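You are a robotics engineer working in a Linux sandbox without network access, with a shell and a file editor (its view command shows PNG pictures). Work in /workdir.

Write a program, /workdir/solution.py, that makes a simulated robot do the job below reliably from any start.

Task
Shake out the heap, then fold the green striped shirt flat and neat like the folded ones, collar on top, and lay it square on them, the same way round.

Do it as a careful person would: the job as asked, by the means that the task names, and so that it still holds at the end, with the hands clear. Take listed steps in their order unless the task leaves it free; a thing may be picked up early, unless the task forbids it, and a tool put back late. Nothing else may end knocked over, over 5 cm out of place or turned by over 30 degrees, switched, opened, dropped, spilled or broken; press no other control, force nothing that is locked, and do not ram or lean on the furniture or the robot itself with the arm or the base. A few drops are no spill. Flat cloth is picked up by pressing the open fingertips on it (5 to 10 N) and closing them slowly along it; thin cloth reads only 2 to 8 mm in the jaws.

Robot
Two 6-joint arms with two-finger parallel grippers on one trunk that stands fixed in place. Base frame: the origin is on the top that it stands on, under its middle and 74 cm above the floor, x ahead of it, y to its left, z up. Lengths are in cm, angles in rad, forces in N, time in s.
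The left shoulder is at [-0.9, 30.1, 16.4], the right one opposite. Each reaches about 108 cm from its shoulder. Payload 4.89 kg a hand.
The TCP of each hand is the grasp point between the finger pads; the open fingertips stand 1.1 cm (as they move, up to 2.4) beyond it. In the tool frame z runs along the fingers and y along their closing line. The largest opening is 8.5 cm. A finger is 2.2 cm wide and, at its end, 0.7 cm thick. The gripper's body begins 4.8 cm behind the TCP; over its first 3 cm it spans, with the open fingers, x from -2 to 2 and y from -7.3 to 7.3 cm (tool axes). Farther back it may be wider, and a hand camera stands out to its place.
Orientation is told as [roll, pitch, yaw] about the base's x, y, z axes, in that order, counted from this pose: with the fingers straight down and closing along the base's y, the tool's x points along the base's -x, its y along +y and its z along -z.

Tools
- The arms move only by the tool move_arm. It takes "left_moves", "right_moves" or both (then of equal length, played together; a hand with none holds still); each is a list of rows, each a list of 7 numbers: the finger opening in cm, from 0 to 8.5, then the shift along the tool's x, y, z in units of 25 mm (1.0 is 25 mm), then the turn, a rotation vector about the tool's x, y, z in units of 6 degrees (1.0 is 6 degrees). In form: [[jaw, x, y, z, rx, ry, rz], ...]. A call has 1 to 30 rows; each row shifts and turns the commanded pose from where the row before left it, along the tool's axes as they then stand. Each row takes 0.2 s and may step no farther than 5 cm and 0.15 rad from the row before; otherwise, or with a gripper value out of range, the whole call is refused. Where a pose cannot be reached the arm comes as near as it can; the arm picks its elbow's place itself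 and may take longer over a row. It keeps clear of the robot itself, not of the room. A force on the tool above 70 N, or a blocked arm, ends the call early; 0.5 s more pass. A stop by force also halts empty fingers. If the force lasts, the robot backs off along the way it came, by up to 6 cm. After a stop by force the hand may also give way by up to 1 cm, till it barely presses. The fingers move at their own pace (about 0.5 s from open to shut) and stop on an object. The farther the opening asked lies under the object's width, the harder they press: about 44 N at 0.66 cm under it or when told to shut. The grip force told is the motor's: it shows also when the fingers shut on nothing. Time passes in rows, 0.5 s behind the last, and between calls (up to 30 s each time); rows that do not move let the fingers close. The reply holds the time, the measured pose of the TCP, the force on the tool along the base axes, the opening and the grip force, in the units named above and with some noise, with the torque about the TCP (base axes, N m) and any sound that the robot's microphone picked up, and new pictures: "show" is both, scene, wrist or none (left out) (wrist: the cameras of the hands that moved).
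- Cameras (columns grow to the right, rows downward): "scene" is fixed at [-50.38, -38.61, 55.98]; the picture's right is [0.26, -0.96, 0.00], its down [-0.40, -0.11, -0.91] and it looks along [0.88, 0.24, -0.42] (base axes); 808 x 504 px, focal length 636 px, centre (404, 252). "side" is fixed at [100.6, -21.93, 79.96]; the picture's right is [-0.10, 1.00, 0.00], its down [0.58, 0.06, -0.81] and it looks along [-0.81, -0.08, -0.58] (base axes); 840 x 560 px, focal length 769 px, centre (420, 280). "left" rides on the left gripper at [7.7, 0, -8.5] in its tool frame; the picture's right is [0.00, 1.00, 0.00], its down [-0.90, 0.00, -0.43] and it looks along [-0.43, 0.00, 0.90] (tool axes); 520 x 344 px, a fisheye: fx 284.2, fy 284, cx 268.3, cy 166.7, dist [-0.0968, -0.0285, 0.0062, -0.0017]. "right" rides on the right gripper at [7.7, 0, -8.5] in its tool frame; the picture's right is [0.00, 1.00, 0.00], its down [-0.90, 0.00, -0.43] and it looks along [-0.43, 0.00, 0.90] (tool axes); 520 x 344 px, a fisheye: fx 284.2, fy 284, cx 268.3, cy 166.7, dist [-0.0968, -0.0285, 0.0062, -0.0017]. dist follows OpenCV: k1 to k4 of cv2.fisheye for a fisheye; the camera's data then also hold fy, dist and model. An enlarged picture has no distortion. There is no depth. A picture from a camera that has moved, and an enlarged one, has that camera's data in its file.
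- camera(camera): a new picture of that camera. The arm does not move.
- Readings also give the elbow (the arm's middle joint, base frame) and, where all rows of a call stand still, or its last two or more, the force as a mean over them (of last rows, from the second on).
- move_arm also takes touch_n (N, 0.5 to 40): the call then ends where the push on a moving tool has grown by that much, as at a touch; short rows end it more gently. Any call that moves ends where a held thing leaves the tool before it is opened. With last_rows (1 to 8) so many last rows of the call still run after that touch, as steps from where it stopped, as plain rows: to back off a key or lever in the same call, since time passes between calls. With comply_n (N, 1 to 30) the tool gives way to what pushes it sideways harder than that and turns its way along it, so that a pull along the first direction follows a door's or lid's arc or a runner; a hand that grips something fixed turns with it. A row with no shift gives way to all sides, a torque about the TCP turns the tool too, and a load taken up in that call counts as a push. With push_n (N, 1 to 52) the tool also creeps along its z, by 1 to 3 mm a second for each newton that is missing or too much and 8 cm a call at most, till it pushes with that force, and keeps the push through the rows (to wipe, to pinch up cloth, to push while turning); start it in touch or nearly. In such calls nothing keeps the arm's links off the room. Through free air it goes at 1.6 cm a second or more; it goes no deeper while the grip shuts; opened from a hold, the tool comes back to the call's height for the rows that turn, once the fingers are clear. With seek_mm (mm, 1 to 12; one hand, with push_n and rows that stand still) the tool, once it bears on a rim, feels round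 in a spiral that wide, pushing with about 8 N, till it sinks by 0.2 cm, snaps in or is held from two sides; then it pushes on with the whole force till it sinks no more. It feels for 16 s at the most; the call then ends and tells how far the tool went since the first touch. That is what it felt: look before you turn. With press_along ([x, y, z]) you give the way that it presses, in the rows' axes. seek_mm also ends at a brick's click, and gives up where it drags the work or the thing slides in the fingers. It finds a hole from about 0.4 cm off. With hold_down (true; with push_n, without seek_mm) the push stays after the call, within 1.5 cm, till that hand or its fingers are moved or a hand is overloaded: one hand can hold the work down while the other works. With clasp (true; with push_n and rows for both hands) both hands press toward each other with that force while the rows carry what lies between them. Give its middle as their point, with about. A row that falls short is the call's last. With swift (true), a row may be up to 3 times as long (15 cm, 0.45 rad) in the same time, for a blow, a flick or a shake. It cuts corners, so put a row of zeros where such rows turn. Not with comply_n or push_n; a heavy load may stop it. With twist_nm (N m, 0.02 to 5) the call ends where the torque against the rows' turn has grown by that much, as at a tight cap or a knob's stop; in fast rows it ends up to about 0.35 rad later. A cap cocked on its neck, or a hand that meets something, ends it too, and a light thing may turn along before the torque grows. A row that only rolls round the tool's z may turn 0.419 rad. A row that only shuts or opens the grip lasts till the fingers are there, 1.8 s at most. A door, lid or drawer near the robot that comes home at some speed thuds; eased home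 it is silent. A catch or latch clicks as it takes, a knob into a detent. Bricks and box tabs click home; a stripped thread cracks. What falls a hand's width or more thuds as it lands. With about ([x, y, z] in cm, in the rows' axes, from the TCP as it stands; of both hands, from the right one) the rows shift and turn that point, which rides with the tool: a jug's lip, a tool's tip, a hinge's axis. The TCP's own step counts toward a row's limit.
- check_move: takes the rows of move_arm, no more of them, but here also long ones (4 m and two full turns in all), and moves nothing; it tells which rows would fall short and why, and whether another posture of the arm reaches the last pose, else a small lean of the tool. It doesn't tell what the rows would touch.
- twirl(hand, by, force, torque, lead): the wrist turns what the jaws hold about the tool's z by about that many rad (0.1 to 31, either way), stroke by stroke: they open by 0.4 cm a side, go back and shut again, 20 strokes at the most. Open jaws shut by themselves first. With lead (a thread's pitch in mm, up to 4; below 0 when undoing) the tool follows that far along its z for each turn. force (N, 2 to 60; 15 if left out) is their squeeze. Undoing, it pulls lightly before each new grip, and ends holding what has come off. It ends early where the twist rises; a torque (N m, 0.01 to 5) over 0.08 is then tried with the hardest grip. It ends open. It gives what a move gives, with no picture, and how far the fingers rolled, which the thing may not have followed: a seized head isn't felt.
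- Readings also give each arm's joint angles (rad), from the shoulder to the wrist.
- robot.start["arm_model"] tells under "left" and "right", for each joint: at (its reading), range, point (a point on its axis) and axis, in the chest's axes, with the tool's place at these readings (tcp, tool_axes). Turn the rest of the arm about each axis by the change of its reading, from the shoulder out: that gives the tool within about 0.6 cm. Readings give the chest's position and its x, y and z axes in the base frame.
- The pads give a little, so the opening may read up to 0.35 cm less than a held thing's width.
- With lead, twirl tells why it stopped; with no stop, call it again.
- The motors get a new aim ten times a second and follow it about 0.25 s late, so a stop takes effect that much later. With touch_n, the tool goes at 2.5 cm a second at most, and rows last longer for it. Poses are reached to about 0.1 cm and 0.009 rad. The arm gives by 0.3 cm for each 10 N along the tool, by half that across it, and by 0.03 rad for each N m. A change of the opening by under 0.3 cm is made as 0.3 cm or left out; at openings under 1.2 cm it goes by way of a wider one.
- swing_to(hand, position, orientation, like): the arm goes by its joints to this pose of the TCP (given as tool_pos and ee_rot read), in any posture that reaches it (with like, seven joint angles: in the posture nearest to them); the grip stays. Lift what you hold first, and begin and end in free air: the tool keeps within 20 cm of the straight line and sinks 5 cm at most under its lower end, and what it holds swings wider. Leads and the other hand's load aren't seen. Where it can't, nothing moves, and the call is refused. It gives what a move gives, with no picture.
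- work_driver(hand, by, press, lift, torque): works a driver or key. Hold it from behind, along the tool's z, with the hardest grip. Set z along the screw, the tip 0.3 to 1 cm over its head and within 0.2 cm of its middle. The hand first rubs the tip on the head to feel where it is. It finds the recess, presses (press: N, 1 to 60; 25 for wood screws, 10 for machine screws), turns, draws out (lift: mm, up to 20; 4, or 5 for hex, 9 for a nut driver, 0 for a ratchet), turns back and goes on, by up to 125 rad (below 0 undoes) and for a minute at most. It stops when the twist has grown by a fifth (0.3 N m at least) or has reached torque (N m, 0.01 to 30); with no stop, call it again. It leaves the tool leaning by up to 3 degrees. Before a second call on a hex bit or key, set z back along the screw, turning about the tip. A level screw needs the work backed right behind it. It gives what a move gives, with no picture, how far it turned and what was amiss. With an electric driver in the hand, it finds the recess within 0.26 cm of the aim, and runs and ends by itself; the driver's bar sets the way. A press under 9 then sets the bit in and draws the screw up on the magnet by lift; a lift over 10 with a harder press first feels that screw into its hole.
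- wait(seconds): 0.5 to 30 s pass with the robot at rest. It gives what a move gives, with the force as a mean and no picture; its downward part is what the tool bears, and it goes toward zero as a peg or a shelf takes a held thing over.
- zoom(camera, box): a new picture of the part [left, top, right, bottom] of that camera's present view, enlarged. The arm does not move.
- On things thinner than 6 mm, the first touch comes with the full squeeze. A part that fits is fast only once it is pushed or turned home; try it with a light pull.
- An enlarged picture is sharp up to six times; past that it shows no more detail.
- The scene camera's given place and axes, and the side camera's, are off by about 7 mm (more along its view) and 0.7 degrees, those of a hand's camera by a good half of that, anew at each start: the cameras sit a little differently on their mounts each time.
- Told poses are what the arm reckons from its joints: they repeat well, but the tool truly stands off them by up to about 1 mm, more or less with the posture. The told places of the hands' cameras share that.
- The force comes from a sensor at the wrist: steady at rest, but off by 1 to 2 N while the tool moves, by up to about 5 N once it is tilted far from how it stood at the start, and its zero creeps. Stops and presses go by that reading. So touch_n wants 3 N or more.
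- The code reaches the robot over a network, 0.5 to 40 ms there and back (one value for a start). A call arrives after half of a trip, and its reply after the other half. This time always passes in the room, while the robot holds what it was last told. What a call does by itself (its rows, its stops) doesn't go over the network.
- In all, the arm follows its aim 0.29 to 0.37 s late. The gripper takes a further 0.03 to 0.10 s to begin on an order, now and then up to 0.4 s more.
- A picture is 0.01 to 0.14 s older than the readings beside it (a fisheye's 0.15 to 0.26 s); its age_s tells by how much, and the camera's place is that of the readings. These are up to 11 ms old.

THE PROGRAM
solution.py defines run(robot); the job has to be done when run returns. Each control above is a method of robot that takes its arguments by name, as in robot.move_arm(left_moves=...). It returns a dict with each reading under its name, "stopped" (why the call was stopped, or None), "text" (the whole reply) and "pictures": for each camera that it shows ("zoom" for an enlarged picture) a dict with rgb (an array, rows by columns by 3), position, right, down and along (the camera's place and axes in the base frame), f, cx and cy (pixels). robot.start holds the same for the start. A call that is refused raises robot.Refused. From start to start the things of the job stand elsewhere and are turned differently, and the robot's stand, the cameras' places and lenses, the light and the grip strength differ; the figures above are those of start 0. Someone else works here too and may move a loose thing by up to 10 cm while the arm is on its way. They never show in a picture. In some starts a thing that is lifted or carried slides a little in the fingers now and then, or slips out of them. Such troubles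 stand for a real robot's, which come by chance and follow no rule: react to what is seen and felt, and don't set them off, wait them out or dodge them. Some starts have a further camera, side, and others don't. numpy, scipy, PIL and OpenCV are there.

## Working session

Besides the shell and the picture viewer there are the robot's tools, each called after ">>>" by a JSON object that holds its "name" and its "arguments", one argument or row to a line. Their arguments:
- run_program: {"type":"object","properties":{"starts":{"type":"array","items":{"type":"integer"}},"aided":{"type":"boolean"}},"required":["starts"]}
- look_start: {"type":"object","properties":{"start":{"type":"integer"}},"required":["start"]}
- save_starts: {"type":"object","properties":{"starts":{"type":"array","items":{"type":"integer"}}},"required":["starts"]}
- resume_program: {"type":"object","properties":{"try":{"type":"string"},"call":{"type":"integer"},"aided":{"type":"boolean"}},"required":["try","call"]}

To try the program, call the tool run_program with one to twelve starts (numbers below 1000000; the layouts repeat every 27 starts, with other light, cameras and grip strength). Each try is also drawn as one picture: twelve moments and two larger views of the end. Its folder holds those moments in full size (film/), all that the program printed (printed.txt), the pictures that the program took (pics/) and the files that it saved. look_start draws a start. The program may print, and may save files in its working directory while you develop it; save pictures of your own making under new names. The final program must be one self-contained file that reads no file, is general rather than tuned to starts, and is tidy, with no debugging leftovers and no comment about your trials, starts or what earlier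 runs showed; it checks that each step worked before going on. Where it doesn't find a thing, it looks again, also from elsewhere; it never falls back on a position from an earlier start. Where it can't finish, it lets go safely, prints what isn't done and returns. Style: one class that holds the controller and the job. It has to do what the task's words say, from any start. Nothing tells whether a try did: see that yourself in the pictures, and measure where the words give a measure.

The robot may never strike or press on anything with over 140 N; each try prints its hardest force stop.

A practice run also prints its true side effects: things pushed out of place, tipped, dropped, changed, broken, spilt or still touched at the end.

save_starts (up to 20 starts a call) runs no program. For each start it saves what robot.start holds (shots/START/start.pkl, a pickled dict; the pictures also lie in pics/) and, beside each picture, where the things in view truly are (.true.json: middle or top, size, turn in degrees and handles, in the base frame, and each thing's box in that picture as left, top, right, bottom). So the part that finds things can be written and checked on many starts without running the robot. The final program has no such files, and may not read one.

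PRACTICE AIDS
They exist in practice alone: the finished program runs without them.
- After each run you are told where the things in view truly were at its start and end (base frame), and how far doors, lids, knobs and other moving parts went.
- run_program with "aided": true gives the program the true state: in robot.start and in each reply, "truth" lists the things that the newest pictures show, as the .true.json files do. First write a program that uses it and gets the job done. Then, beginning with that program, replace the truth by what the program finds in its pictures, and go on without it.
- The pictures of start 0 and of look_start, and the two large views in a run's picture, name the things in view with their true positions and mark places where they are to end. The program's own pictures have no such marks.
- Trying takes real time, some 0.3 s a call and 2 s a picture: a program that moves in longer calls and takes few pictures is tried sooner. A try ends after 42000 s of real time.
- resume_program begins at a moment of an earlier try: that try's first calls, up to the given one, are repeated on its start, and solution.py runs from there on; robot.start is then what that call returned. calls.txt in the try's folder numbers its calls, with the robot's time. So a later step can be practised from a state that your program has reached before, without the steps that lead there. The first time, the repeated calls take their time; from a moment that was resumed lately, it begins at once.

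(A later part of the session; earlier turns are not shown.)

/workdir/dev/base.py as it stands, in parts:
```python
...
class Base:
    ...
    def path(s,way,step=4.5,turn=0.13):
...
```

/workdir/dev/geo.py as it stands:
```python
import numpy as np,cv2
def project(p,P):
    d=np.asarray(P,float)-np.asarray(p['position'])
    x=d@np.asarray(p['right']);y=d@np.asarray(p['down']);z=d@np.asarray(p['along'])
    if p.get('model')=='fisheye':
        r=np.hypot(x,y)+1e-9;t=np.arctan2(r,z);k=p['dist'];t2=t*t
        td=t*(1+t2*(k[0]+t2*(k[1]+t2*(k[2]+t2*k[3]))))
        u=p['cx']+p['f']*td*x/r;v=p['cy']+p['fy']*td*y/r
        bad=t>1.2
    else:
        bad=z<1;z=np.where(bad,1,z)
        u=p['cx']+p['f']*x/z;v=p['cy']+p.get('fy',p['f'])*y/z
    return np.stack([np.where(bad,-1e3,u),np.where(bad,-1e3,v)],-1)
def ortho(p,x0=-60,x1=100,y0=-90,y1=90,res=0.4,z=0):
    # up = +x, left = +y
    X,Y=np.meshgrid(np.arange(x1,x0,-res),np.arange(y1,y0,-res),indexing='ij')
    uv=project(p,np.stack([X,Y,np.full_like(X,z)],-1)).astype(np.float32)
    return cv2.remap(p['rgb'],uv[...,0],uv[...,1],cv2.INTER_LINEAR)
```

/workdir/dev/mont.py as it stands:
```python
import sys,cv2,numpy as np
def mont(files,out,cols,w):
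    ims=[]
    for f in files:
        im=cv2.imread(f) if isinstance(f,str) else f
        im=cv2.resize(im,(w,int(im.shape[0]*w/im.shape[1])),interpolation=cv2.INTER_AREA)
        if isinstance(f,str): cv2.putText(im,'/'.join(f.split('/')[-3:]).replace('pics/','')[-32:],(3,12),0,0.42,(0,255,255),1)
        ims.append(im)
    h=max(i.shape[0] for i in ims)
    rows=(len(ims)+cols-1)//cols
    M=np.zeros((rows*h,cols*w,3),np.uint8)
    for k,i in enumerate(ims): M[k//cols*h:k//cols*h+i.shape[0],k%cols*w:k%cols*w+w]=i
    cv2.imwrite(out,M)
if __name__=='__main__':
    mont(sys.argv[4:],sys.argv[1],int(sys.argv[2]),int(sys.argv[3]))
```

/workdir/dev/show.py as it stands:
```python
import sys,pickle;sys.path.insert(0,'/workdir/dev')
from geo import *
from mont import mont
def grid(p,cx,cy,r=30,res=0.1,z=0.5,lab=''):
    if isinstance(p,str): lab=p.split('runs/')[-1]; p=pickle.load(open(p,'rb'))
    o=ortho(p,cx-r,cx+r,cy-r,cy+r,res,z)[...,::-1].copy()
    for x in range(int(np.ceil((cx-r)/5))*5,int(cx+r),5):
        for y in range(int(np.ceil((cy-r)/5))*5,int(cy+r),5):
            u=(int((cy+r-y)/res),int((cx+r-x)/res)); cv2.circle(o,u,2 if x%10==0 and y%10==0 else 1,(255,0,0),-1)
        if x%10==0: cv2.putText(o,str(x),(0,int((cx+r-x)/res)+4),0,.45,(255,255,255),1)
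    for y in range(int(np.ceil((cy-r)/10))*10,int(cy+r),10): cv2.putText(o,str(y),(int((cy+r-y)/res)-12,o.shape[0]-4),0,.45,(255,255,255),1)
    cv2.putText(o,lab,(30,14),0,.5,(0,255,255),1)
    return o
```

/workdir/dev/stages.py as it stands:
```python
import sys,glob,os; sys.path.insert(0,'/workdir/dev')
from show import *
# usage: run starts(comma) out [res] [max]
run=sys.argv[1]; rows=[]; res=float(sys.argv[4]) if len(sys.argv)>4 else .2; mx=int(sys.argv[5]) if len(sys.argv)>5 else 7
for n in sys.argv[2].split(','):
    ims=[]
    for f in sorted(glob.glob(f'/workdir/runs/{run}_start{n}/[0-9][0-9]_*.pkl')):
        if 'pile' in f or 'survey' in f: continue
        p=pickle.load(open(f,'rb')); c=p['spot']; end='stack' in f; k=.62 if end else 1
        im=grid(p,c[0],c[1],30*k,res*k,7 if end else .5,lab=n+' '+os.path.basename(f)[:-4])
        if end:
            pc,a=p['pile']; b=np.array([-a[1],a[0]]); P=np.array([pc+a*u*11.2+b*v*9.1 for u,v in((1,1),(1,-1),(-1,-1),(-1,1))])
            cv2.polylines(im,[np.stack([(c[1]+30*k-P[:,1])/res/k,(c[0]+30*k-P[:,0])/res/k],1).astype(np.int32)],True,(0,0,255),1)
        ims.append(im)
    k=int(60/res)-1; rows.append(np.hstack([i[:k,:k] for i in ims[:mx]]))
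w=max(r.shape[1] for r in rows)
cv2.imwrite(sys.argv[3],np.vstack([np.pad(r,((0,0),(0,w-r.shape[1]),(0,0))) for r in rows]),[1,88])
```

```bash
cd /workdir; for n in 14 4 25 15 16 10; do echo == $n; cut -d'|' -f1 runs/017_start$n/log.txt | grep -E "cost|seen|SHORT|False|package|no carry" | cut -c1-260; done; python dev/ends.py 017 14,25,15,10 /tmp/e.jpg; python dev/stages.py 017 14,4,25,15,16,10 /tmp/s.jpg .25 7
```

```text
== 14
[shake cost 0.5 left sw0 [0 0]/[ 0 15] right sw0 [0 0]/[0 0]] t=6 r=31 
[seen (1, -1) 0.69 area 964 [[-16.3, 15.7], [-16.1, 16.4], None] u [ 0.6 30.2]] t=36 r=676 
[spread cost 0.5 right sw0 [0 0]/[-15   0] left sw0 [0 0]/[-15   0]] t=36 r=687 
[seen (1, -1) 0.93 area 1395 [[-15.4, 15.7], [-16.0, 16.2], [-18.3, 19.0]] u [ 0.2 42.9]] t=72 r=1675 
[tuck cost 0.4 left sw0 [0 0]/[ 0 15] right sw0 [0 0]/[ 0 30]] t=72 r=1677 
[seen (-1,) 0.90 area 1057 [[-16.1, 8.3], [-16.0, 7.9], [-19.0, 8.5]] u [-0.1 42.9]] t=96 r=2212 
[tuck cost 0.5 left sw0 [0 0]/[  0 -30] right sw0 [0 0]/[ 15 -29]] t=96 r=2214 
[seen () 0.95 area 708 [[-7.8, 9.2], [-7.2, 9.0], [-7.8, 8.8]] u [-0.1 43.2]] t=120 r=2571 
[stack cost 9.5 left sw0 [15  0]/[ 15 -57] right sw0 [-30   0]/[  0 -15]] t=126 r=2592 
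[SHORT None ] t=148 r=3086 l:[16.   7.6 21.4] w=0.72 g=34 F=[0 0 0] r:[ 9.1 15.2 22.9] w=0.72 g=12 F=[ 1 -1  0] 
== 4
[shake cost 0.7 left sw0 [0 0]/[ 0 15] right sw0 [0 0]/[0 0]] t=6 r=32 
[seen (1, -1) 0.69 area 965 [[-16.1, 15.4], [-15.9, 15.8], None] u [ 0.8 30.5]] t=34 r=551 
[spread cost 1.0 right sw0 [0 0]/[-15   0] left sw0 [0 0]/[-15   0]] t=34 r=560 
[seen (1, -1) 0.89 area 1316 [[-15.1, 15.3], [-15.9, 15.3], [-18.1, 16.8]] u [ 0.2 42.3]] t=70 r=1261 
[tuck cost 0.6 left sw0 [0 0]/[ 0 30] right sw0 [15  0]/[ 0 30]] t=70 r=1264 
[seen (-1,) 0.90 area 1038 [[-15.9, 7.8], [-15.9, 8.2], [-19.3, 8.7]] u [ 0.1 42.4]] t=95 r=1906 
[tuck cost 0.6 left sw0 [0 0]/[  0 -30] right sw0 [15  0]/[  0 -30]] t=95 r=1909 
[SHORT stopped in row 10 (left hand): the force on the tool passed its limit at 89 N (the readings are from after the ] t=121 r=2312 l:[42.3 -1.9 32.3] w=8.51 g=0 F=[1 0 0] r:[ 41.7 -15.2  30.2] w=8.51 g=0 F=[0 0 0] 
[SHORT stopped in row 3 (left hand): the force on the tool passed its limit at 115 N (the readings are from after the ] t=122 r=2316 l:[42.5 -2.7 34.5] w=8.51 g=0 F=[0 0 0] r:[ 42.3 -16.1  32.2] w=8.51 g=0 F=[0 0 0] 
[SHORT stopped in row 3 (left hand): the force on the tool passed its limit at 112 N (the readings are from after the ] t=123 r=2320 l:[42.6 -3.3 36.4] w=8.51 g=0 F=[1 1 0] r:[ 42.8 -16.6  33.9] w=8.51 g=0 F=[0 0 0] 
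== 25
[shake cost 0.7 left sw0 [0 0]/[ 0 15] right sw0 [0 0]/[0 0]] t=6 r=32 
[seen (1, -1) 0.67 area 941 [[-16.1, 15.4], [-15.9, 16.2], None] u [ 0.8 31. ]] t=35 r=669 
[spread cost 0.4 right sw0 [0 0]/[-15   0] left sw0 [0 0]/[-15   0]] t=35 r=682 
[seen (1, -1) 0.92 area 1352 [[-15.0, 15.6], [-15.6, 16.1], [-19.0, 19.1]] u [ 0.6 42.6]] t=75 r=1738 
[tuck cost 1.2 left sw0 [0 0]/[-15  29] right sw0 [0 0]/[ 0 15]] t=75 r=1740 
[seen (-1,) 0.82 area 1009 [[-15.0, 7.5], [-15.6, 7.5], [-20.1, 8.5]] u [-0.1 42.4]] t=98 r=2205 
[tuck cost 0.2 right sw0 [0 0]/[  0 -30] left sw0 [0 0]/[  0 -30]] t=98 r=2208 
[seen () 0.88 area 651 [[-7.7, 8.8], [-6.3, 8.8], [-7.8, 8.4]] u [ 0.2 42.5]] t=124 r=2586 
[stack cost 7.0 right sw0 [30  0]/[30  0] left sw0 [0 0]/[15 14]] t=131 r=2612 
== 15
[shake cost 0.9 left sw0 [0 0]/[15  0] right sw0 [0 0]/[0 0]] t=7 r=34 
[seen (1, -1) 0.67 area 948 [[-16.1, 15.6], [-16.7, 16.0], None] u [ 0.6 29.7]] t=39 r=656 
[spread cost 1.6 right sw0 [0 0]/[-15   0] left sw0 [0 0]/[-15   0]] t=39 r=665 
[seen (1, -1) 0.91 area 1326 [[-15.2, 14.7], [-15.9, 15.1], [-18.7, 17.4]] u [ 0.2 42.7]] t=77 r=1569 
[tuck cost 3.0 left sw20 [14 -5]/[14 -5] right sw0 [0 0]/[ 0 30]] t=77 r=1571 
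[seen (-1,) 0.89 area 1056 [[-16.1, 8.0], [-16.3, 8.2], [-19.6, 8.6]] u [-0.2 42.6]] t=100 r=2080 
[tuck cost 2.0 right sw0 [15  0]/[ 15 -29] left sw0 [15  0]/[ 15 -29]] t=100 r=2082 
[SHORT None ] t=112 r=2138 l:[ 26.4 -43.8   9.4] w=3.04 g=0 F=[1 0 0] r:[ 53.5 -19.1   8.8] w=2.99 g=0 F=[0 0 0] 
[shut False] t=112 r=2138 l:[ 26.4 -43.8   9.4] w=3.04 g=0 F=[1 0 0] r:[ 53.5 -19.1   8.8] w=2.99 g=0 F=[0 0 0] 
[SHORT None ] t=116 r=2149 l:[ 27.2 -43.5  12.8] w=8.51 g=0 F=[0 0 0] r:[ 54.  -19.7  13.1] w=8.47 g=0 F=[-1  0  0] 
[seen (-1,) 0.89 area 1052 [[-16.2, 8.0], [-16.2, 8.3], [-19.5, 8.7]] u [-0.2 42.6]] t=122 r=2172 
[tuck cost 2.0 right sw0 [15  0]/[ 15 -29] left sw0 [15  0]/[ 15 -29]] t=122 r=2175 
[SHORT None ] t=134 r=2207 l:[ 27.1 -44.2   8.6] w=3.04 g=0 F=[0 0 0] r:[ 54.1 -19.6  10.2] w=2.99 g=0 F=[0 0 0] 
[shut False] t=134 r=2207 l:[ 27.1 -44.2   8.6] w=3.04 g=0 F=[0 0 0] r:[ 54.1 -19.6  10.2] w=2.99 g=0 F=[0 0 0] 
[seen (-1,) 0.88 area 1054 [[-16.3, 7.9], [-16.3, 8.2], [-19.6, 8.7]] u [-0.1 42.8]] t=142 r=2233 
[stack cost 1.8 right sw0 [15  0]/[ 15 -29] left sw0 [0 0]/[0 0]] t=142 r=2235 
[package 0.76 [-0.8  3.1]] t=167 r=2639 
[carry cost 5.9 right sw0 [15  0]/[30 26] left sw0 [0 0]/[15  0]] t=167 r=2639 
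== 16
[shake cost 0.9 left sw0 [0 0]/[15  0] right sw0 [0 0]/[0 0]] t=6 r=33 
[seen (1, -1) 0.69 area 944 [[-16.1, 15.7], [-16.0, 16.1], None] u [ 0.4 29.7]] t=36 r=655 
[spread cost 0.5 right sw0 [0 0]/[-15   0] left sw0 [0 0]/[0 0]] t=36 r=661 
[seen (1, -1) 0.76 area 1258 [[-16.7, 13.0], [-17.1, 13.9], [-19.3, 15.0]] u [ 0.1 42.5]] t=71 r=1552 
[spread cost 1.1 right sw0 [0 0]/[0 0] left sw0 [15  0]/[0 0]] t=71 r=1557 
[seen (1, -1) 0.80 area 1291 [[-18.2, 13.4], [-18.0, 13.2], [-21.5, 14.5]] u [ 0.6 42.2]] t=102 r=2195 
[spread cost 0.9 right sw0 [0 0]/[0 0] left sw0 [0 0]/[0 0]] t=102 r=2201 
[seen (1, -1) 0.78 area 1264 [[-17.8, 12.7], [-17.8, 13.4], [-20.2, 14.2]] u [ 0.3 42.1]] t=136 r=2699 
[spread cost 1.1 right sw0 [0 0]/[0 0] left sw0 [15  0]/[0 0]] t=136 r=2704 
[seen (1, -1) 0.81 area 1291 [[-18.4, 13.0], [-17.9, 13.1], [-21.4, 14.3]] u [-0. 42.]] t=168 r=3116 
[spread cost 0.9 right sw0 [0 0]/[0 0] left sw0 [0 0]/[0 0]] t=168 r=3120 
== 10
[shake cost 0.4 left sw0 [0 0]/[ 15 -14] right sw0 [0 0]/[-15 -14]] t=6 r=31 
[seen (1, -1) 0.68 area 940 [[-16.2, 15.7], [-17.7, 16.3], None] u [ 0.2 29. ]] t=44 r=671 
[spread cost 0.6 right sw0 [0 0]/[-15   0] left sw0 [0 0]/[-15   0]] t=44 r=682 
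[seen (1, -1) 0.92 area 1363 [[-13.8, 15.8], [-15.4, 16.4], [-21.3, 18.0]] u [ 0.1 42.8]] t=77 r=1591 
[tuck cost 2.9 left sw0 [-15   0]/[-15   0] right sw0 [15  0]/[15 14]] t=77 r=1593 
[seen (-1,) 0.82 area 1082 [[-14.4, 8.9], [-15.5, 8.7], [-22.7, 10.0]] u [ 0.1 42.8]] t=101 r=2142 
[tuck cost 0.2 left sw0 [0 0]/[  0 -30] right sw0 [0 0]/[  0 -30]] t=101 r=2144 
[seen () 0.92 area 741 [[-7.4, 10.3], [-7.0, 10.3], [-8.1, 10.3]] u [ 0.3 42.6]] t=126 r=2435 
[stack cost 1.6 right sw0 [15  0]/[ 15 -29] left sw0 [-15   0]/[-15   0]] t=126 r=2438 
[package 0.88 [ 0.1 -2.8]] t=151 r=2859 
[carry cost 2.6 right sw0 [15  0]/[15  0] left sw0 [0 0]/[  0 -15]] t=151 r=2860 
```

View /tmp/e.jpg

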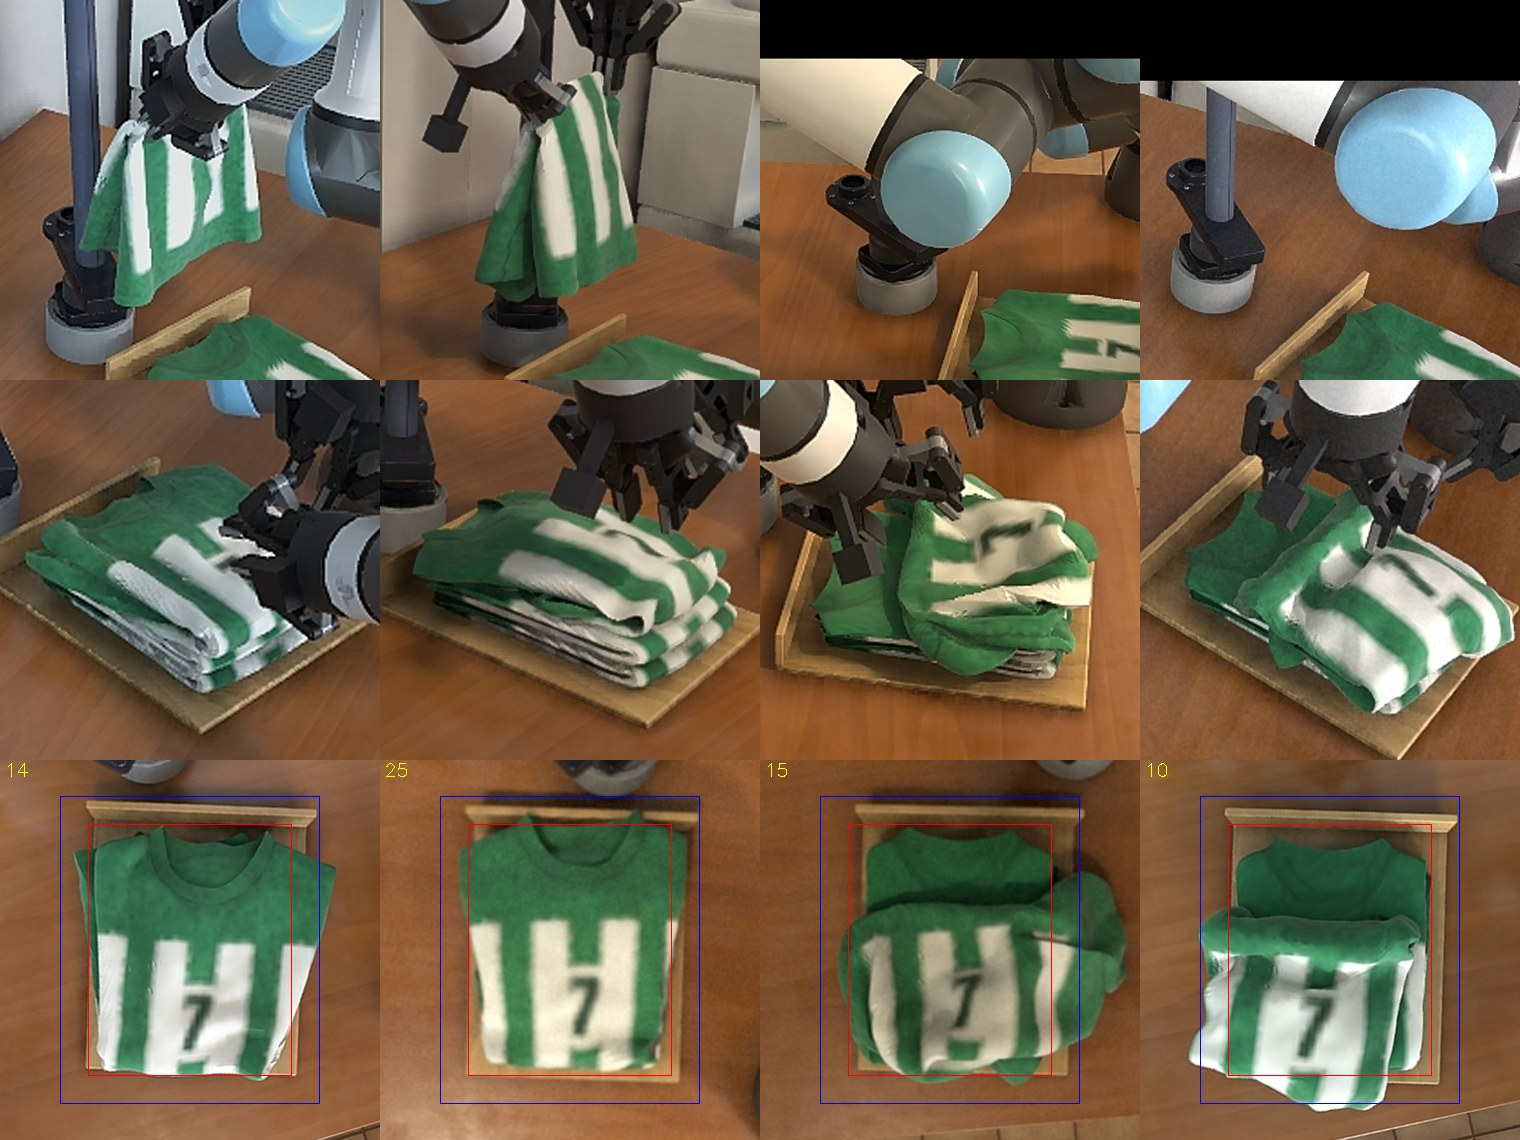

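View /tmp/s.jpg

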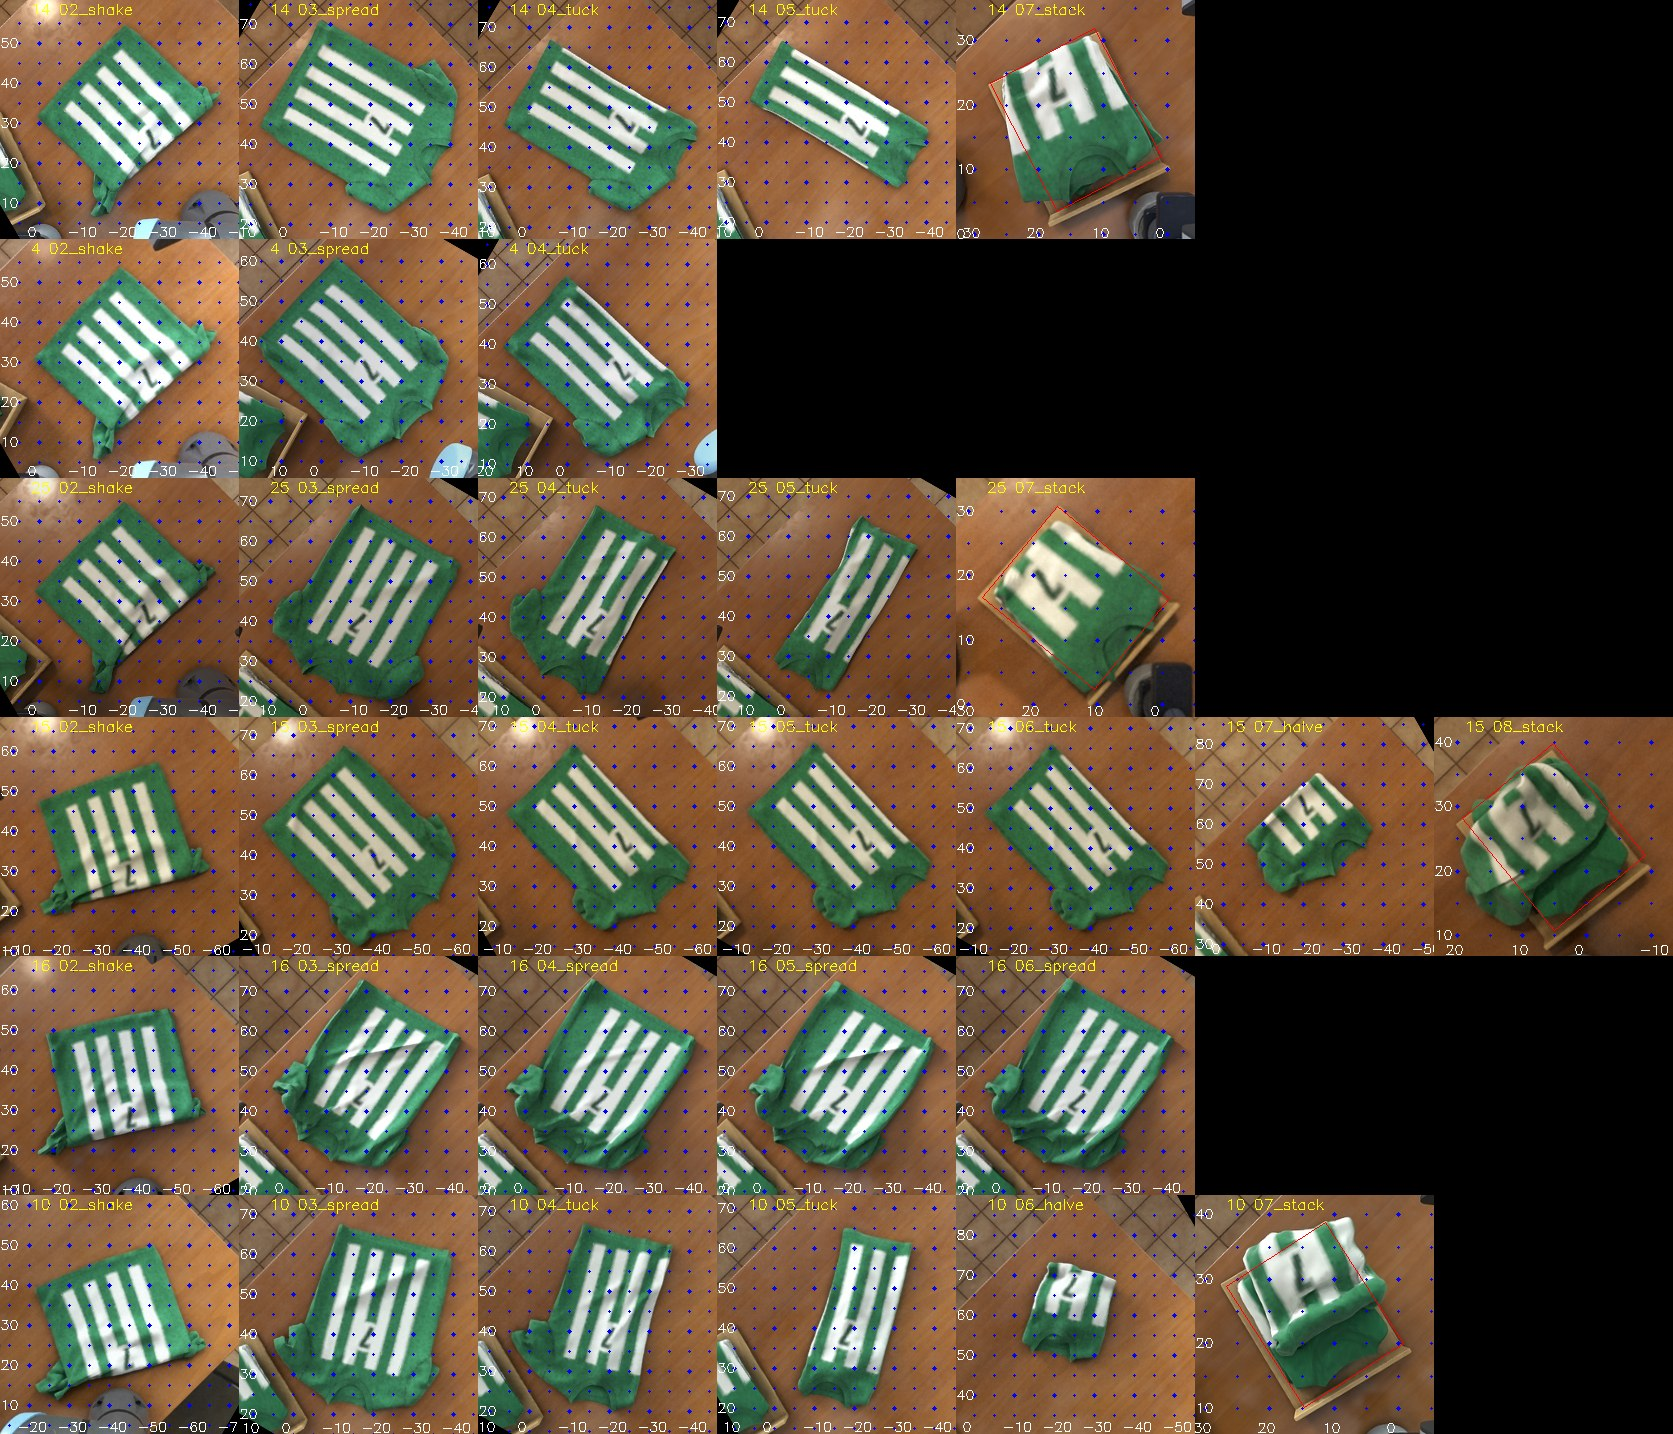

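```bash
cd /workdir; cat dev/show.py; python - <<'E'
import sys; sys.path.insert(0,'dev')
from show import *
import glob
ims=[]
for f,z,h in (('runs/017_start10/05_tuck.pkl',.5,24),('runs/017_start10/06_halve.pkl',2,16),('runs/017_start15/07_halve.pkl',2,20)):
    p=pickle.load(open(f,'rb')); c=p['spot']; ims.append(grid(p,c[0],c[1],h,h/250,z,lab=f[-14:])[:499,:499])
cv2.imwrite('/tmp/a.jpg',np.hstack(ims))
E
ls runs/017_start10/pics | tail -12; tail -22 runs/017_start10/log.txt | cut -c1-330
```

```text
import sys,pickle;sys.path.insert(0,'/workdir/dev')
from geo import *
from mont import mont
def grid(p,cx,cy,r=30,res=0.1,z=0.5,lab=''):
    if isinstance(p,str): lab=p.split('runs/')[-1]; p=pickle.load(open(p,'rb'))
    o=ortho(p,cx-r,cx+r,cy-r,cy+r,res,z)[...,::-1].copy()
    for x in range(int(np.ceil((cx-r)/5))*5,int(cx+r),5):
        for y in range(int(np.ceil((cy-r)/5))*5,int(cy+r),5):
            u=(int((cy+r-y)/res),int((cx+r-x)/res)); cv2.circle(o,u,2 if x%10==0 and y%10==0 else 1,(255,0,0),-1)
        if x%10==0: cv2.putText(o,str(x),(0,int((cx+r-x)/res)+4),0,.45,(255,255,255),1)
    for y in range(int(np.ceil((cy-r)/10))*10,int(cy+r),10): cv2.putText(o,str(y),(int((cy+r-y)/res)-12,o.shape[0]-4),0,.45,(255,255,255),1)
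    cv2.putText(o,lab,(30,14),0,.5,(0,255,255),1)
    return o
091_right.json
091_right.png
092_zoom.json
092_zoom.png
100_side.json
100_side.png
106_side.json
106_side.png
108_left.json
108_left.png
109_zoom.json
109_zoom.png
[shut True] t=114 r=2238 l:[ 63.7 -20.1   2.7] w=0.28 g=9 F=[0 2 5] r:[28.6 -9.8  2.7] w=0.38 g=8 F=[0 1 3] | own [[62.2, -29.6, 0.2], [65.2, -16.7, 0.2], [37.0, 3.4, 1.3], [31.9, -19.6, 0.6]] neck [22.3, -14.6, 0.2] open 0.68 top 2.8
[laid] t=120 r=2383 l:[ 64.8 -16.2   3.7] w=0.24 g=9 F=[-1 -1  1] r:[29.8 -6.1  3.6] w=0.35 g=8 F=[ 0 -1  0] | own [[61.6, -28.7, 0.2], [62.3, -21.8, 0.2], [28.2, -11.4, 0.2], [32.2, -19.2, 0.4]] neck [23.2, -12.2, 0.2] open 0.5 top 3.3
[free] t=121 r=2415 | own [[61.6, -28.8, 0.2], [62.3, -21.8, 0.2], [28.2, -11.5, 0.2], [32.2, -19.3, 0.4]] neck [23.2, -12.3, 0.2] open 0.51 top 3.2
[look tuck] t=126 r=2433 | own [[61.6, -28.8, 0.2], [62.3, -21.8, 0.2], [28.2, -11.5, 0.2], [32.2, -19.3, 0.4]] neck [23.2, -12.3, 0.2] open 0.51 top 3.2
[seen () 0.92 area 741 [[-7.4, 10.3], [-7.0, 10.3], [-8.1, 10.3]] u [ 0.3 42.6]] t=126 r=2435 | own [[61.6, -28.8, 0.2], [62.3, -21.8, 0.2], [28.2, -11.5, 0.2], [32.2, -19.3, 0.4]] neck [23.2, -12.3, 0.2] open 0.51 top 3.2
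[stack cost 1.6 right sw0 [15  0]/[ 15 -29] left sw0 [-15   0]/[-15   0]] t=126 r=2438 | own [[61.6, -28.8, 0.2], [62.3, -21.8, 0.2], [28.2, -11.5, 0.2], [32.2, -19.3, 0.4]] neck [23.2, -12.3, 0.2] open 0.51 top 3.2
[push] t=138 r=2531 l:[ 44.7 -14.6   2.3] w=6.09 g=2 F=[0 2 8] r:[ 41.3 -27.1   2.3] w=6.05 g=0 F=[-1  0  1] | own [[61.5, -28.8, 0.2], [62.2, -21.8, 0.2], [28.3, -11.5, 0.2], [32.2, -19.3, 0.4]] neck [23.2, -12.4, 0.2] open 0.5 top 3.2
[push] t=139 r=2569 l:[ 44.7 -14.6   2.3] w=6.09 g=2 F=[0 2 8] r:[ 41.3 -27.1   2.2] w=6.09 g=2 F=[-1 -2  9] | own [[61.5, -28.8, 0.2], [62.2, -21.8, 0.2], [28.3, -11.5, 0.2], [32.2, -19.3, 0.4]] neck [23.2, -12.4, 0.2] open 0.5 top 3.2
[shut True] t=141 r=2634 l:[ 44.7 -14.6   2.8] w=0.77 g=15 F=[-2  3 17] r:[ 41.2 -27.1   2.8] w=0.53 g=8 F=[-1  0  5] | own [[59.3, -29.5, 0.2], [60.3, -21.0, 0.2], [30.4, -12.0, 0.2], [34.0, -19.7, 0.5]] neck [25.4, -13.1, 0.2] open 0.45 top 3.7
[hang] t=142 r=2678 l:[ 44.6 -14.1   9.4] w=0.73 g=14 F=[ 0 -1 -1] r:[ 41.7 -27.6   9.2] w=0.49 g=7 F=[ 0  1 -1] | own [[57.8, -28.7, 0.2], [58.7, -20.3, 0.2], [31.6, -12.4, 0.2], [35.3, -20.3, 0.5]] neck [26.3, -13.4, 0.2] open 0.42 top 9.9
[laid] t=146 r=2798 l:[ 70.2 -21.    4.1] w=0.73 g=14 F=[-1 -1  0] r:[ 67.9 -34.5   3.8] w=0.49 g=6 F=[0 0 0] | own [[61.5, -29.8, 0.2], [63.9, -21.2, 0.1], [55.8, -19.7, 0.2], [58.7, -22.8, 1.1]] neck [50.3, -19.9, 0.2] open 0.26 top 4.8
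[free] t=148 r=2843 | own [[61.5, -29.8, 0.2], [63.9, -21.2, 0.1], [55.7, -19.6, 0.1], [58.6, -22.8, 0.9]] neck [50.3, -19.8, 0.2] open 0.27 top 5.1
[look halve] t=151 r=2859 | own [[61.5, -29.8, 0.2], [63.9, -21.2, 0.1], [55.7, -19.6, 0.1], [58.6, -22.8, 0.9]] neck [50.3, -19.8, 0.2] open 0.27 top 5.1
[package 0.88 [ 0.1 -2.8]] t=151 r=2859 | own [[61.5, -29.8, 0.2], [63.9, -21.2, 0.1], [55.7, -19.6, 0.1], [58.6, -22.8, 0.9]] neck [50.3, -19.8, 0.2] open 0.27 top 5.1
[carry cost 2.6 right sw0 [15  0]/[15  0] left sw0 [0 0]/[  0 -15]] t=151 r=2860 | own [[61.5, -29.8, 0.2], [63.9, -21.2, 0.1], [55.7, -19.6, 0.1], [58.6, -22.8, 0.9]] neck [50.3, -19.8, 0.2] open 0.27 top 5.1
[push] t=157 r=2939 l:[ 58.9 -15.7   2.2] w=7.59 g=2 F=[ 0 -1  6] r:[ 55.8 -28.3   2.8] w=7.56 g=1 F=[-1  0  3] | own [[61.5, -29.8, 0.1], [63.9, -21.2, 0.1], [55.4, -19.5, 0.1], [58.4, -22.7, 0.7]] neck [50.3, -19.8, 0.2] open 0.27 top 4.3
[push] t=158 r=2985 l:[ 58.9 -15.7   2.1] w=7.59 g=3 F=[1 0 7] r:[ 55.9 -28.2   2.6] w=7.56 g=1 F=[0 0 5] | own [[61.5, -29.8, 0.1], [63.9, -21.2, 0.1], [55.4, -19.5, 0.1], [58.4, -22.7, 0.7]] neck [50.3, -19.8, 0.2] open 0.27 top 4.3
[shut True] t=162 r=3111 l:[ 62.1 -16.5   3. ] w=0.56 g=38 F=[-4  1 20] r:[ 59.2 -29.    3.4] w=1.05 g=39 F=[-6  0 20] | own [[61.7, -29.7, 0.1], [64.7, -21.3, 0.1], [59.1, -20.1, 0.2], [59.8, -22.8, 0.7]] neck [58.5, -21.3, 1.8] open 0.18 top 4.3
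[hang] t=166 r=3295 l:[35.9 27.7 29. ] w=0.53 g=36 F=[ 0 -1  0] r:[42.1 16.  29. ] w=0.94 g=36 F=[-1  0  0] | own [[41.7, 15.4, 22.0], [40.2, 16.0, 16.4], [36.5, 22.5, 25.1], [39.1, 21.4, 25.0]] neck [35.9, 20.4, 23.7] open 0.13 top 29.9
[push] t=171 r=3516 l:[21.6 18.5  9. ] w=0.53 g=36 F=[ 1 -1  2] r:[28.4  7.1  9.1] w=0.94 g=36 F=[0 1 2] | own [[31.7, 8.9, 5.1], [32.8, 13.9, 5.5], [22.8, 13.7, 5.9], [26.1, 12.8, 5.2]] neck [23.3, 12.4, 5.1] open 0.19 top 10.0
[spread] t=173 r=3576 l:[18.7 16.7  8.9] w=7.56 g=0 F=[0 0 0] r:[25.3  5.4  8. ] w=7.59 g=0 F=[2 0 1] | own [[31.7, 8.8, 5.1], [32.8, 13.9, 5.5], [22.6, 13.7, 6.1], [26.1, 12.7, 5.2]] neck [23.1, 12.4, 5.1] open 0.2 top 9.9
[look stack] t=177 r=3614 | own [[31.8, 8.9, 5.1], [32.8, 14.0, 5.5], [22.6, 13.7, 6.2], [26.0, 12.6, 5.3]] neck [23.1, 12.3, 5.1] open 0.2 top 10.2
```

```bash
cd /workdir; tail -8 runs/017_start4/calls.txt | cut -c1-400; ls runs/017_start4 runs/017_start4/film; cat dev/kin.py
```

```text
49 111.5 s move_arm
50 112.8 s move_arm
51 116.9 s move_arm
52 118.8 s move_arm
53 118.8 s camera
54 121.3 s move_arm
55 122.4 s move_arm
56 123.4 s move_arm
runs/017_start4:
01_survey.pkl
02_shake.pkl
03_spread.pkl
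04_tuck.pkl
calls.txt
film
film.png
log.txt
pics
printed.txt
solution.py

runs/017_start4/film:
00_0s.png
01_6s.png
02_20s.png
03_28s.png
04_49s.png
05_59s.png
06_78s.png
07_84s.png
08_95s.png
09_105s.png
10_119s.png
11_123s.png
import numpy as np
LO=np.array([-2.967,-1.658,0.035,-1.152,-2.967,-3.054]); HI=np.array([2.967,1.955,2.862,4.765,2.967,3.054])
Z=np.array([0,0,1.])
def dot(a,b): return (a*b).sum(-1)
def ik(h,p,R):
    m=np.array([1,-1. if h=='left' else 1,1]); p=p*m; tx=R[...,0]*m; tz=R[...,2]*m
    p,tx,tz=np.broadcast_arrays(p,tx,tz)
    b=np.array([6,-42,16.39]); W3=p-24.2*tz; d=W3-b; r=np.hypot(d[...,0],d[...,1])
    q1=(np.arctan2(d[...,1],d[...,0])-np.arcsin(np.clip(13.4/r,-1,1))+np.pi)%(2*np.pi)-np.pi
    f=np.stack([np.cos(q1),np.sin(q1),0*q1],-1); l=np.cross(Z,f)
    q5=np.arccos(np.clip(dot(tz,l),-1,1)); th=np.arctan2(-dot(tz,f),-tz[...,2])
    e=np.cos(th)[...,None]*f-np.sin(th)[...,None]*Z
    W2=W3-10*e; W1=W2-12.7*l; a=dot(W1-b,f); c=W1[...,2]-b[2]
    c3=(a*a+c*c-42.5**2-39.2**2)/(2*42.5*39.2); q3=np.arccos(np.clip(c3,-1,1))
    q2=np.arctan2(a,c)-np.arctan2(39.2*np.sin(q3),42.5+39.2*np.cos(q3))
    q6=np.arctan2(dot(tx,np.cross(e,tz)),-dot(tx,e))
    q=np.stack([q1,q2,q3,q2+q3-th,q5,q6],-1)
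    E=b+42.5*(np.sin(q2)[...,None]*f+np.cos(q2)[...,None]*Z)
    ty=np.cross(tz,tx); b=b+0*p
    pts=dict(b=b,E=E,W1=W1,W2=W2,W3=W3,p=p,l=l,e=e,tx=tx,ty=ty,tz=tz,f=f)
    return q,(r>13.6)&(np.abs(c3)<1),{k:v*m for k,v in pts.items()}
def segdist(a0,a1,b0,b1):
    u=a1-a0;v=b1-b0;w=a0-b0
    A=dot(u,u)+1e-9;B=dot(u,v);C=dot(v,v)+1e-9;D=dot(u,w);E=dot(v,w)
    s=np.clip((B*E-C*D)/(A*C-B*B+1e-9),0,1); t=np.clip((B*s+E)/C,0,1); s=np.clip((B*t-D)/A,0,1)
    return np.linalg.norm(w+s[...,None]*u-t[...,None]*v,axis=-1)

def caps(P):
    l,e,tz,p,tx,ty=P['l'],P['e'],P['tz'],P['p'],P['tx'],P['ty']; b=P['b']; E=P['E']; W1=P['W1'];W2=P['W2'];W3=P['W3']
    return dict(base=(b-14*Z,b+1*Z,9.5),sh=(b,b+14.5*l,9),up=(b+13.8*l,E+13.8*l,8),el=(E+14.5*l,E+1*l,8),fore=(E+.7*l,W1+.7*l,5),
      w1=(W1-1.5*l,W2,4.7),w2=(W2-1.5*e,W3,4.7),w3=(W3-1.5*tz,p-11*tz,4.5),cam=(p-9*tz+7*tx,p-10*tz-5*tx,2.7),fing=(p-5.5*tz-3.5*ty,p-5.5*tz+3.5*ty,2.3),tip=(p-5*tz,p+1*tz,1.9))
def gaps(A,B,ka=None,kb=None):
    return {(a,b):segdist(A[a][0],A[a][1],B[b][0],B[b][1])-A[a][2]-B[b][2] for a in ka or A for b in kb or B}
A=lambda *a:np.array(a,float)
POLE={'foot':(A(0,0,0),A(0,0,4),5),'plate':(A(-9,0,10),A(8,0,10),3),'mast':(A(0,0,10),A(-16,0,80),3)}
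def audit(pl,Rl,pr,Rr):
    out={};C={}
    for h,p,R in(('left',pl,Rl),('right',pr,Rr)):
        q,ok,P=ik(h,p,R);C[h]=c=caps(P)
        out[(h,'reach')]=np.where(ok,9,-9); out[(h,'joint')]=50*np.minimum(q-LO,HI-q).min(-1)
        out.update({(h,)+k:v for k,v in {**gaps(c,POLE,['el','fore','w1','w2','w3','cam','fing','tip']),**gaps(c,c,['w2','w3','cam','fing','tip'],['base','sh','up'])}.items()})
    out.update(gaps(C['left'],C['right']))
    return out
```

View /tmp/a.jpg

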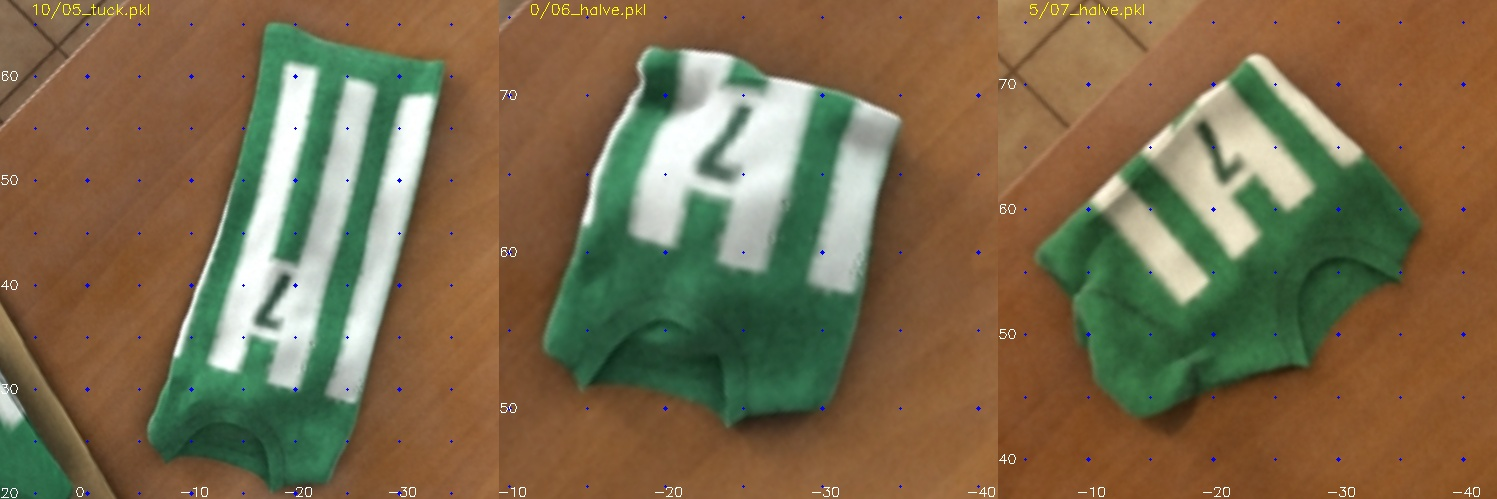

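View /workdir/runs/017_start4/film/11_123s.png

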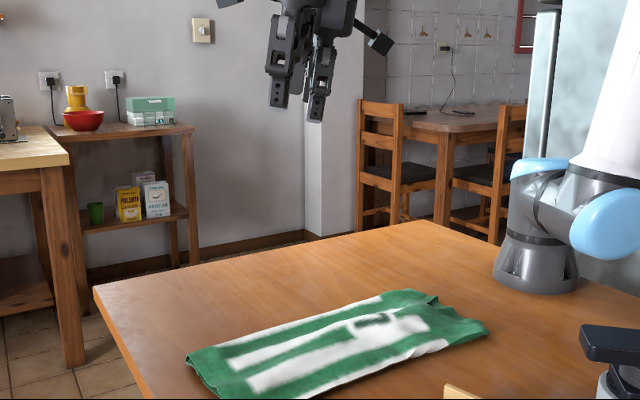

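```bash
cd /workdir; tail -9 runs/017_start4/log.txt | cut -d'|' -f1 | cut -c1-300; cat runs/017_start4/printed.txt | head -20; ls runs/017_start4/pics | tail -6; echo; grep -n -B3 -A3 SHORT runs/017_start15/log.txt | cut -d'|' -f1 | cut -c1-220
```

```text
[tuck cost 0.6 left sw0 [0 0]/[  0 -30] right sw0 [15  0]/[  0 -30]] t=95 r=1909 
[push] t=108 r=2036 l:[44.8  9.8  2.6] w=3.0 g=1 F=[-1  0  7] r:[ 19.7 -16.2   2.8] w=3.04 g=0 F=[0 0 2] 
[push] t=109 r=2087 l:[44.8  9.8  2.6] w=3.0 g=0 F=[-1  0  6] r:[ 19.7 -16.2   2.8] w=3.04 g=0 F=[ 0 -1  6] 
[shut True] t=112 r=2156 l:[45.7  9.   2.7] w=0.23 g=7 F=[0 2 6] r:[ 20.6 -17.    2.8] w=0.36 g=11 F=[-2  0  8] 
[laid] t=117 r=2278 l:[42.9 11.6  3.6] w=0.23 g=8 F=[ 0 -1 -1] r:[ 17.6 -14.6   3.6] w=0.33 g=10 F=[ 1 -1  1] 
[free] t=119 r=2304 
[SHORT stopped in row 10 (left hand): the force on the tool passed its limit at 89 N (the readings are from after the ] t=121 r=2312 l:[42.3 -1.9 32.3] w=8.51 g=0 F=[1 0 0] r:[ 41.7 -15.2  30.2] w=8.51 g=0 F=[0 0 0] 
[SHORT stopped in row 3 (left hand): the force on the tool passed its limit at 115 N (the readings are from after the ] t=122 r=2316 l:[42.5 -2.7 34.5] w=8.51 g=0 F=[0 0 0] r:[ 42.3 -16.1  32.2] w=8.51 g=0 F=[0 0 0] 
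[SHORT stopped in row 3 (left hand): the force on the tool passed its limit at 112 N (the readings are from after the ] t=123 r=2320 l:[42.6 -3.3 36.4] w=8.51 g=0 F=[1 1 0] r:[ 42.8 -16.6  33.9] w=8.51 g=0 F=[0 0 0] 
093, in find_shirt
    v = super().find_shirt()
  File "solution.py", line 812, in find_shirt
    picture = self.look(outline)
  File "solution.py", line 1067, in look
    return super().look(points, z)
           ~~~~~~~~~~~~^^^^^^^^^^^
  File "solution.py", line 754, in look
    self.travel(best[2], dict.fromkeys(HANDS, 8.5))
    ~~~~~~~~~~~^^^^^^^^^^^^^^^^^^^^^^^^^^^^^^^^^^^^
  File "solution.py", line 556, in travel
    raise RuntimeError("an arm is held up")
RuntimeError: an arm is held up

055_left.json
055_left.png
056_zoom.json
056_zoom.png
068_side.json
068_side.png

26-[look tuck] t=100 r=2077 
27-[seen (-1,) 0.89 area 1056 [[-16.1, 8.0], [-16.3, 8.2], [-19.6, 8.6]] u [-0.2 42.6]] t=100 r=2080 
28-[tuck cost 2.0 right sw0 [15  0]/[ 15 -29] left sw0 [15  0]/[ 15 -29]] t=100 r=2082 
29:[SHORT None ] t=112 r=2138 l:[ 26.4 -43.8   9.4] w=3.04 g=0 F=[1 0 0] r:[ 53.5 -19.1   8.8] w=2.99 g=0 F=[0 0 0] 
30-[shut False] t=112 r=2138 l:[ 26.4 -43.8   9.4] w=3.04 g=0 F=[1 0 0] r:[ 53.5 -19.1   8.8] w=2.99 g=0 F=[0 0 0] 
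31-[laid] t=112 r=2138 l:[ 26.4 -43.8   9.4] w=3.04 g=0 F=[1 0 0] r:[ 53.5 -19.1   8.8] w=2.99 g=0 F=[0 0 0] 
32:[SHORT None ] t=116 r=2149 l:[ 27.2 -43.5  12.8] w=8.51 g=0 F=[0 0 0] r:[ 54.  -19.7  13.1] w=8.47 g=0 F=[-1  0  0] 
33-[look tuck] t=122 r=2170 
34-[seen (-1,) 0.89 area 1052 [[-16.2, 8.0], [-16.2, 8.3], [-19.5, 8.7]] u [-0.2 42.6]] t=122 r=2172 
35-[tuck cost 2.0 right sw0 [15  0]/[ 15 -29] left sw0 [15  0]/[ 15 -29]] t=122 r=2175 
36:[SHORT None ] t=134 r=2207 l:[ 27.1 -44.2   8.6] w=3.04 g=0 F=[0 0 0] r:[ 54.1 -19.6  10.2] w=2.99 g=0 F=[0 0 0] 
37-[shut False] t=134 r=2207 l:[ 27.1 -44.2   8.6] w=3.04 g=0 F=[0 0 0] r:[ 54.1 -19.6  10.2] w=2.99 g=0 F=[0 0 0] 
38-[laid] t=134 r=2207 l:[ 27.1 -44.2   8.6] w=3.04 g=0 F=[0 0 0] r:[ 54.1 -19.6  10.2] w=2.99 g=0 F=[0 0 0] 
39-[look tuck] t=142 r=2230 
```

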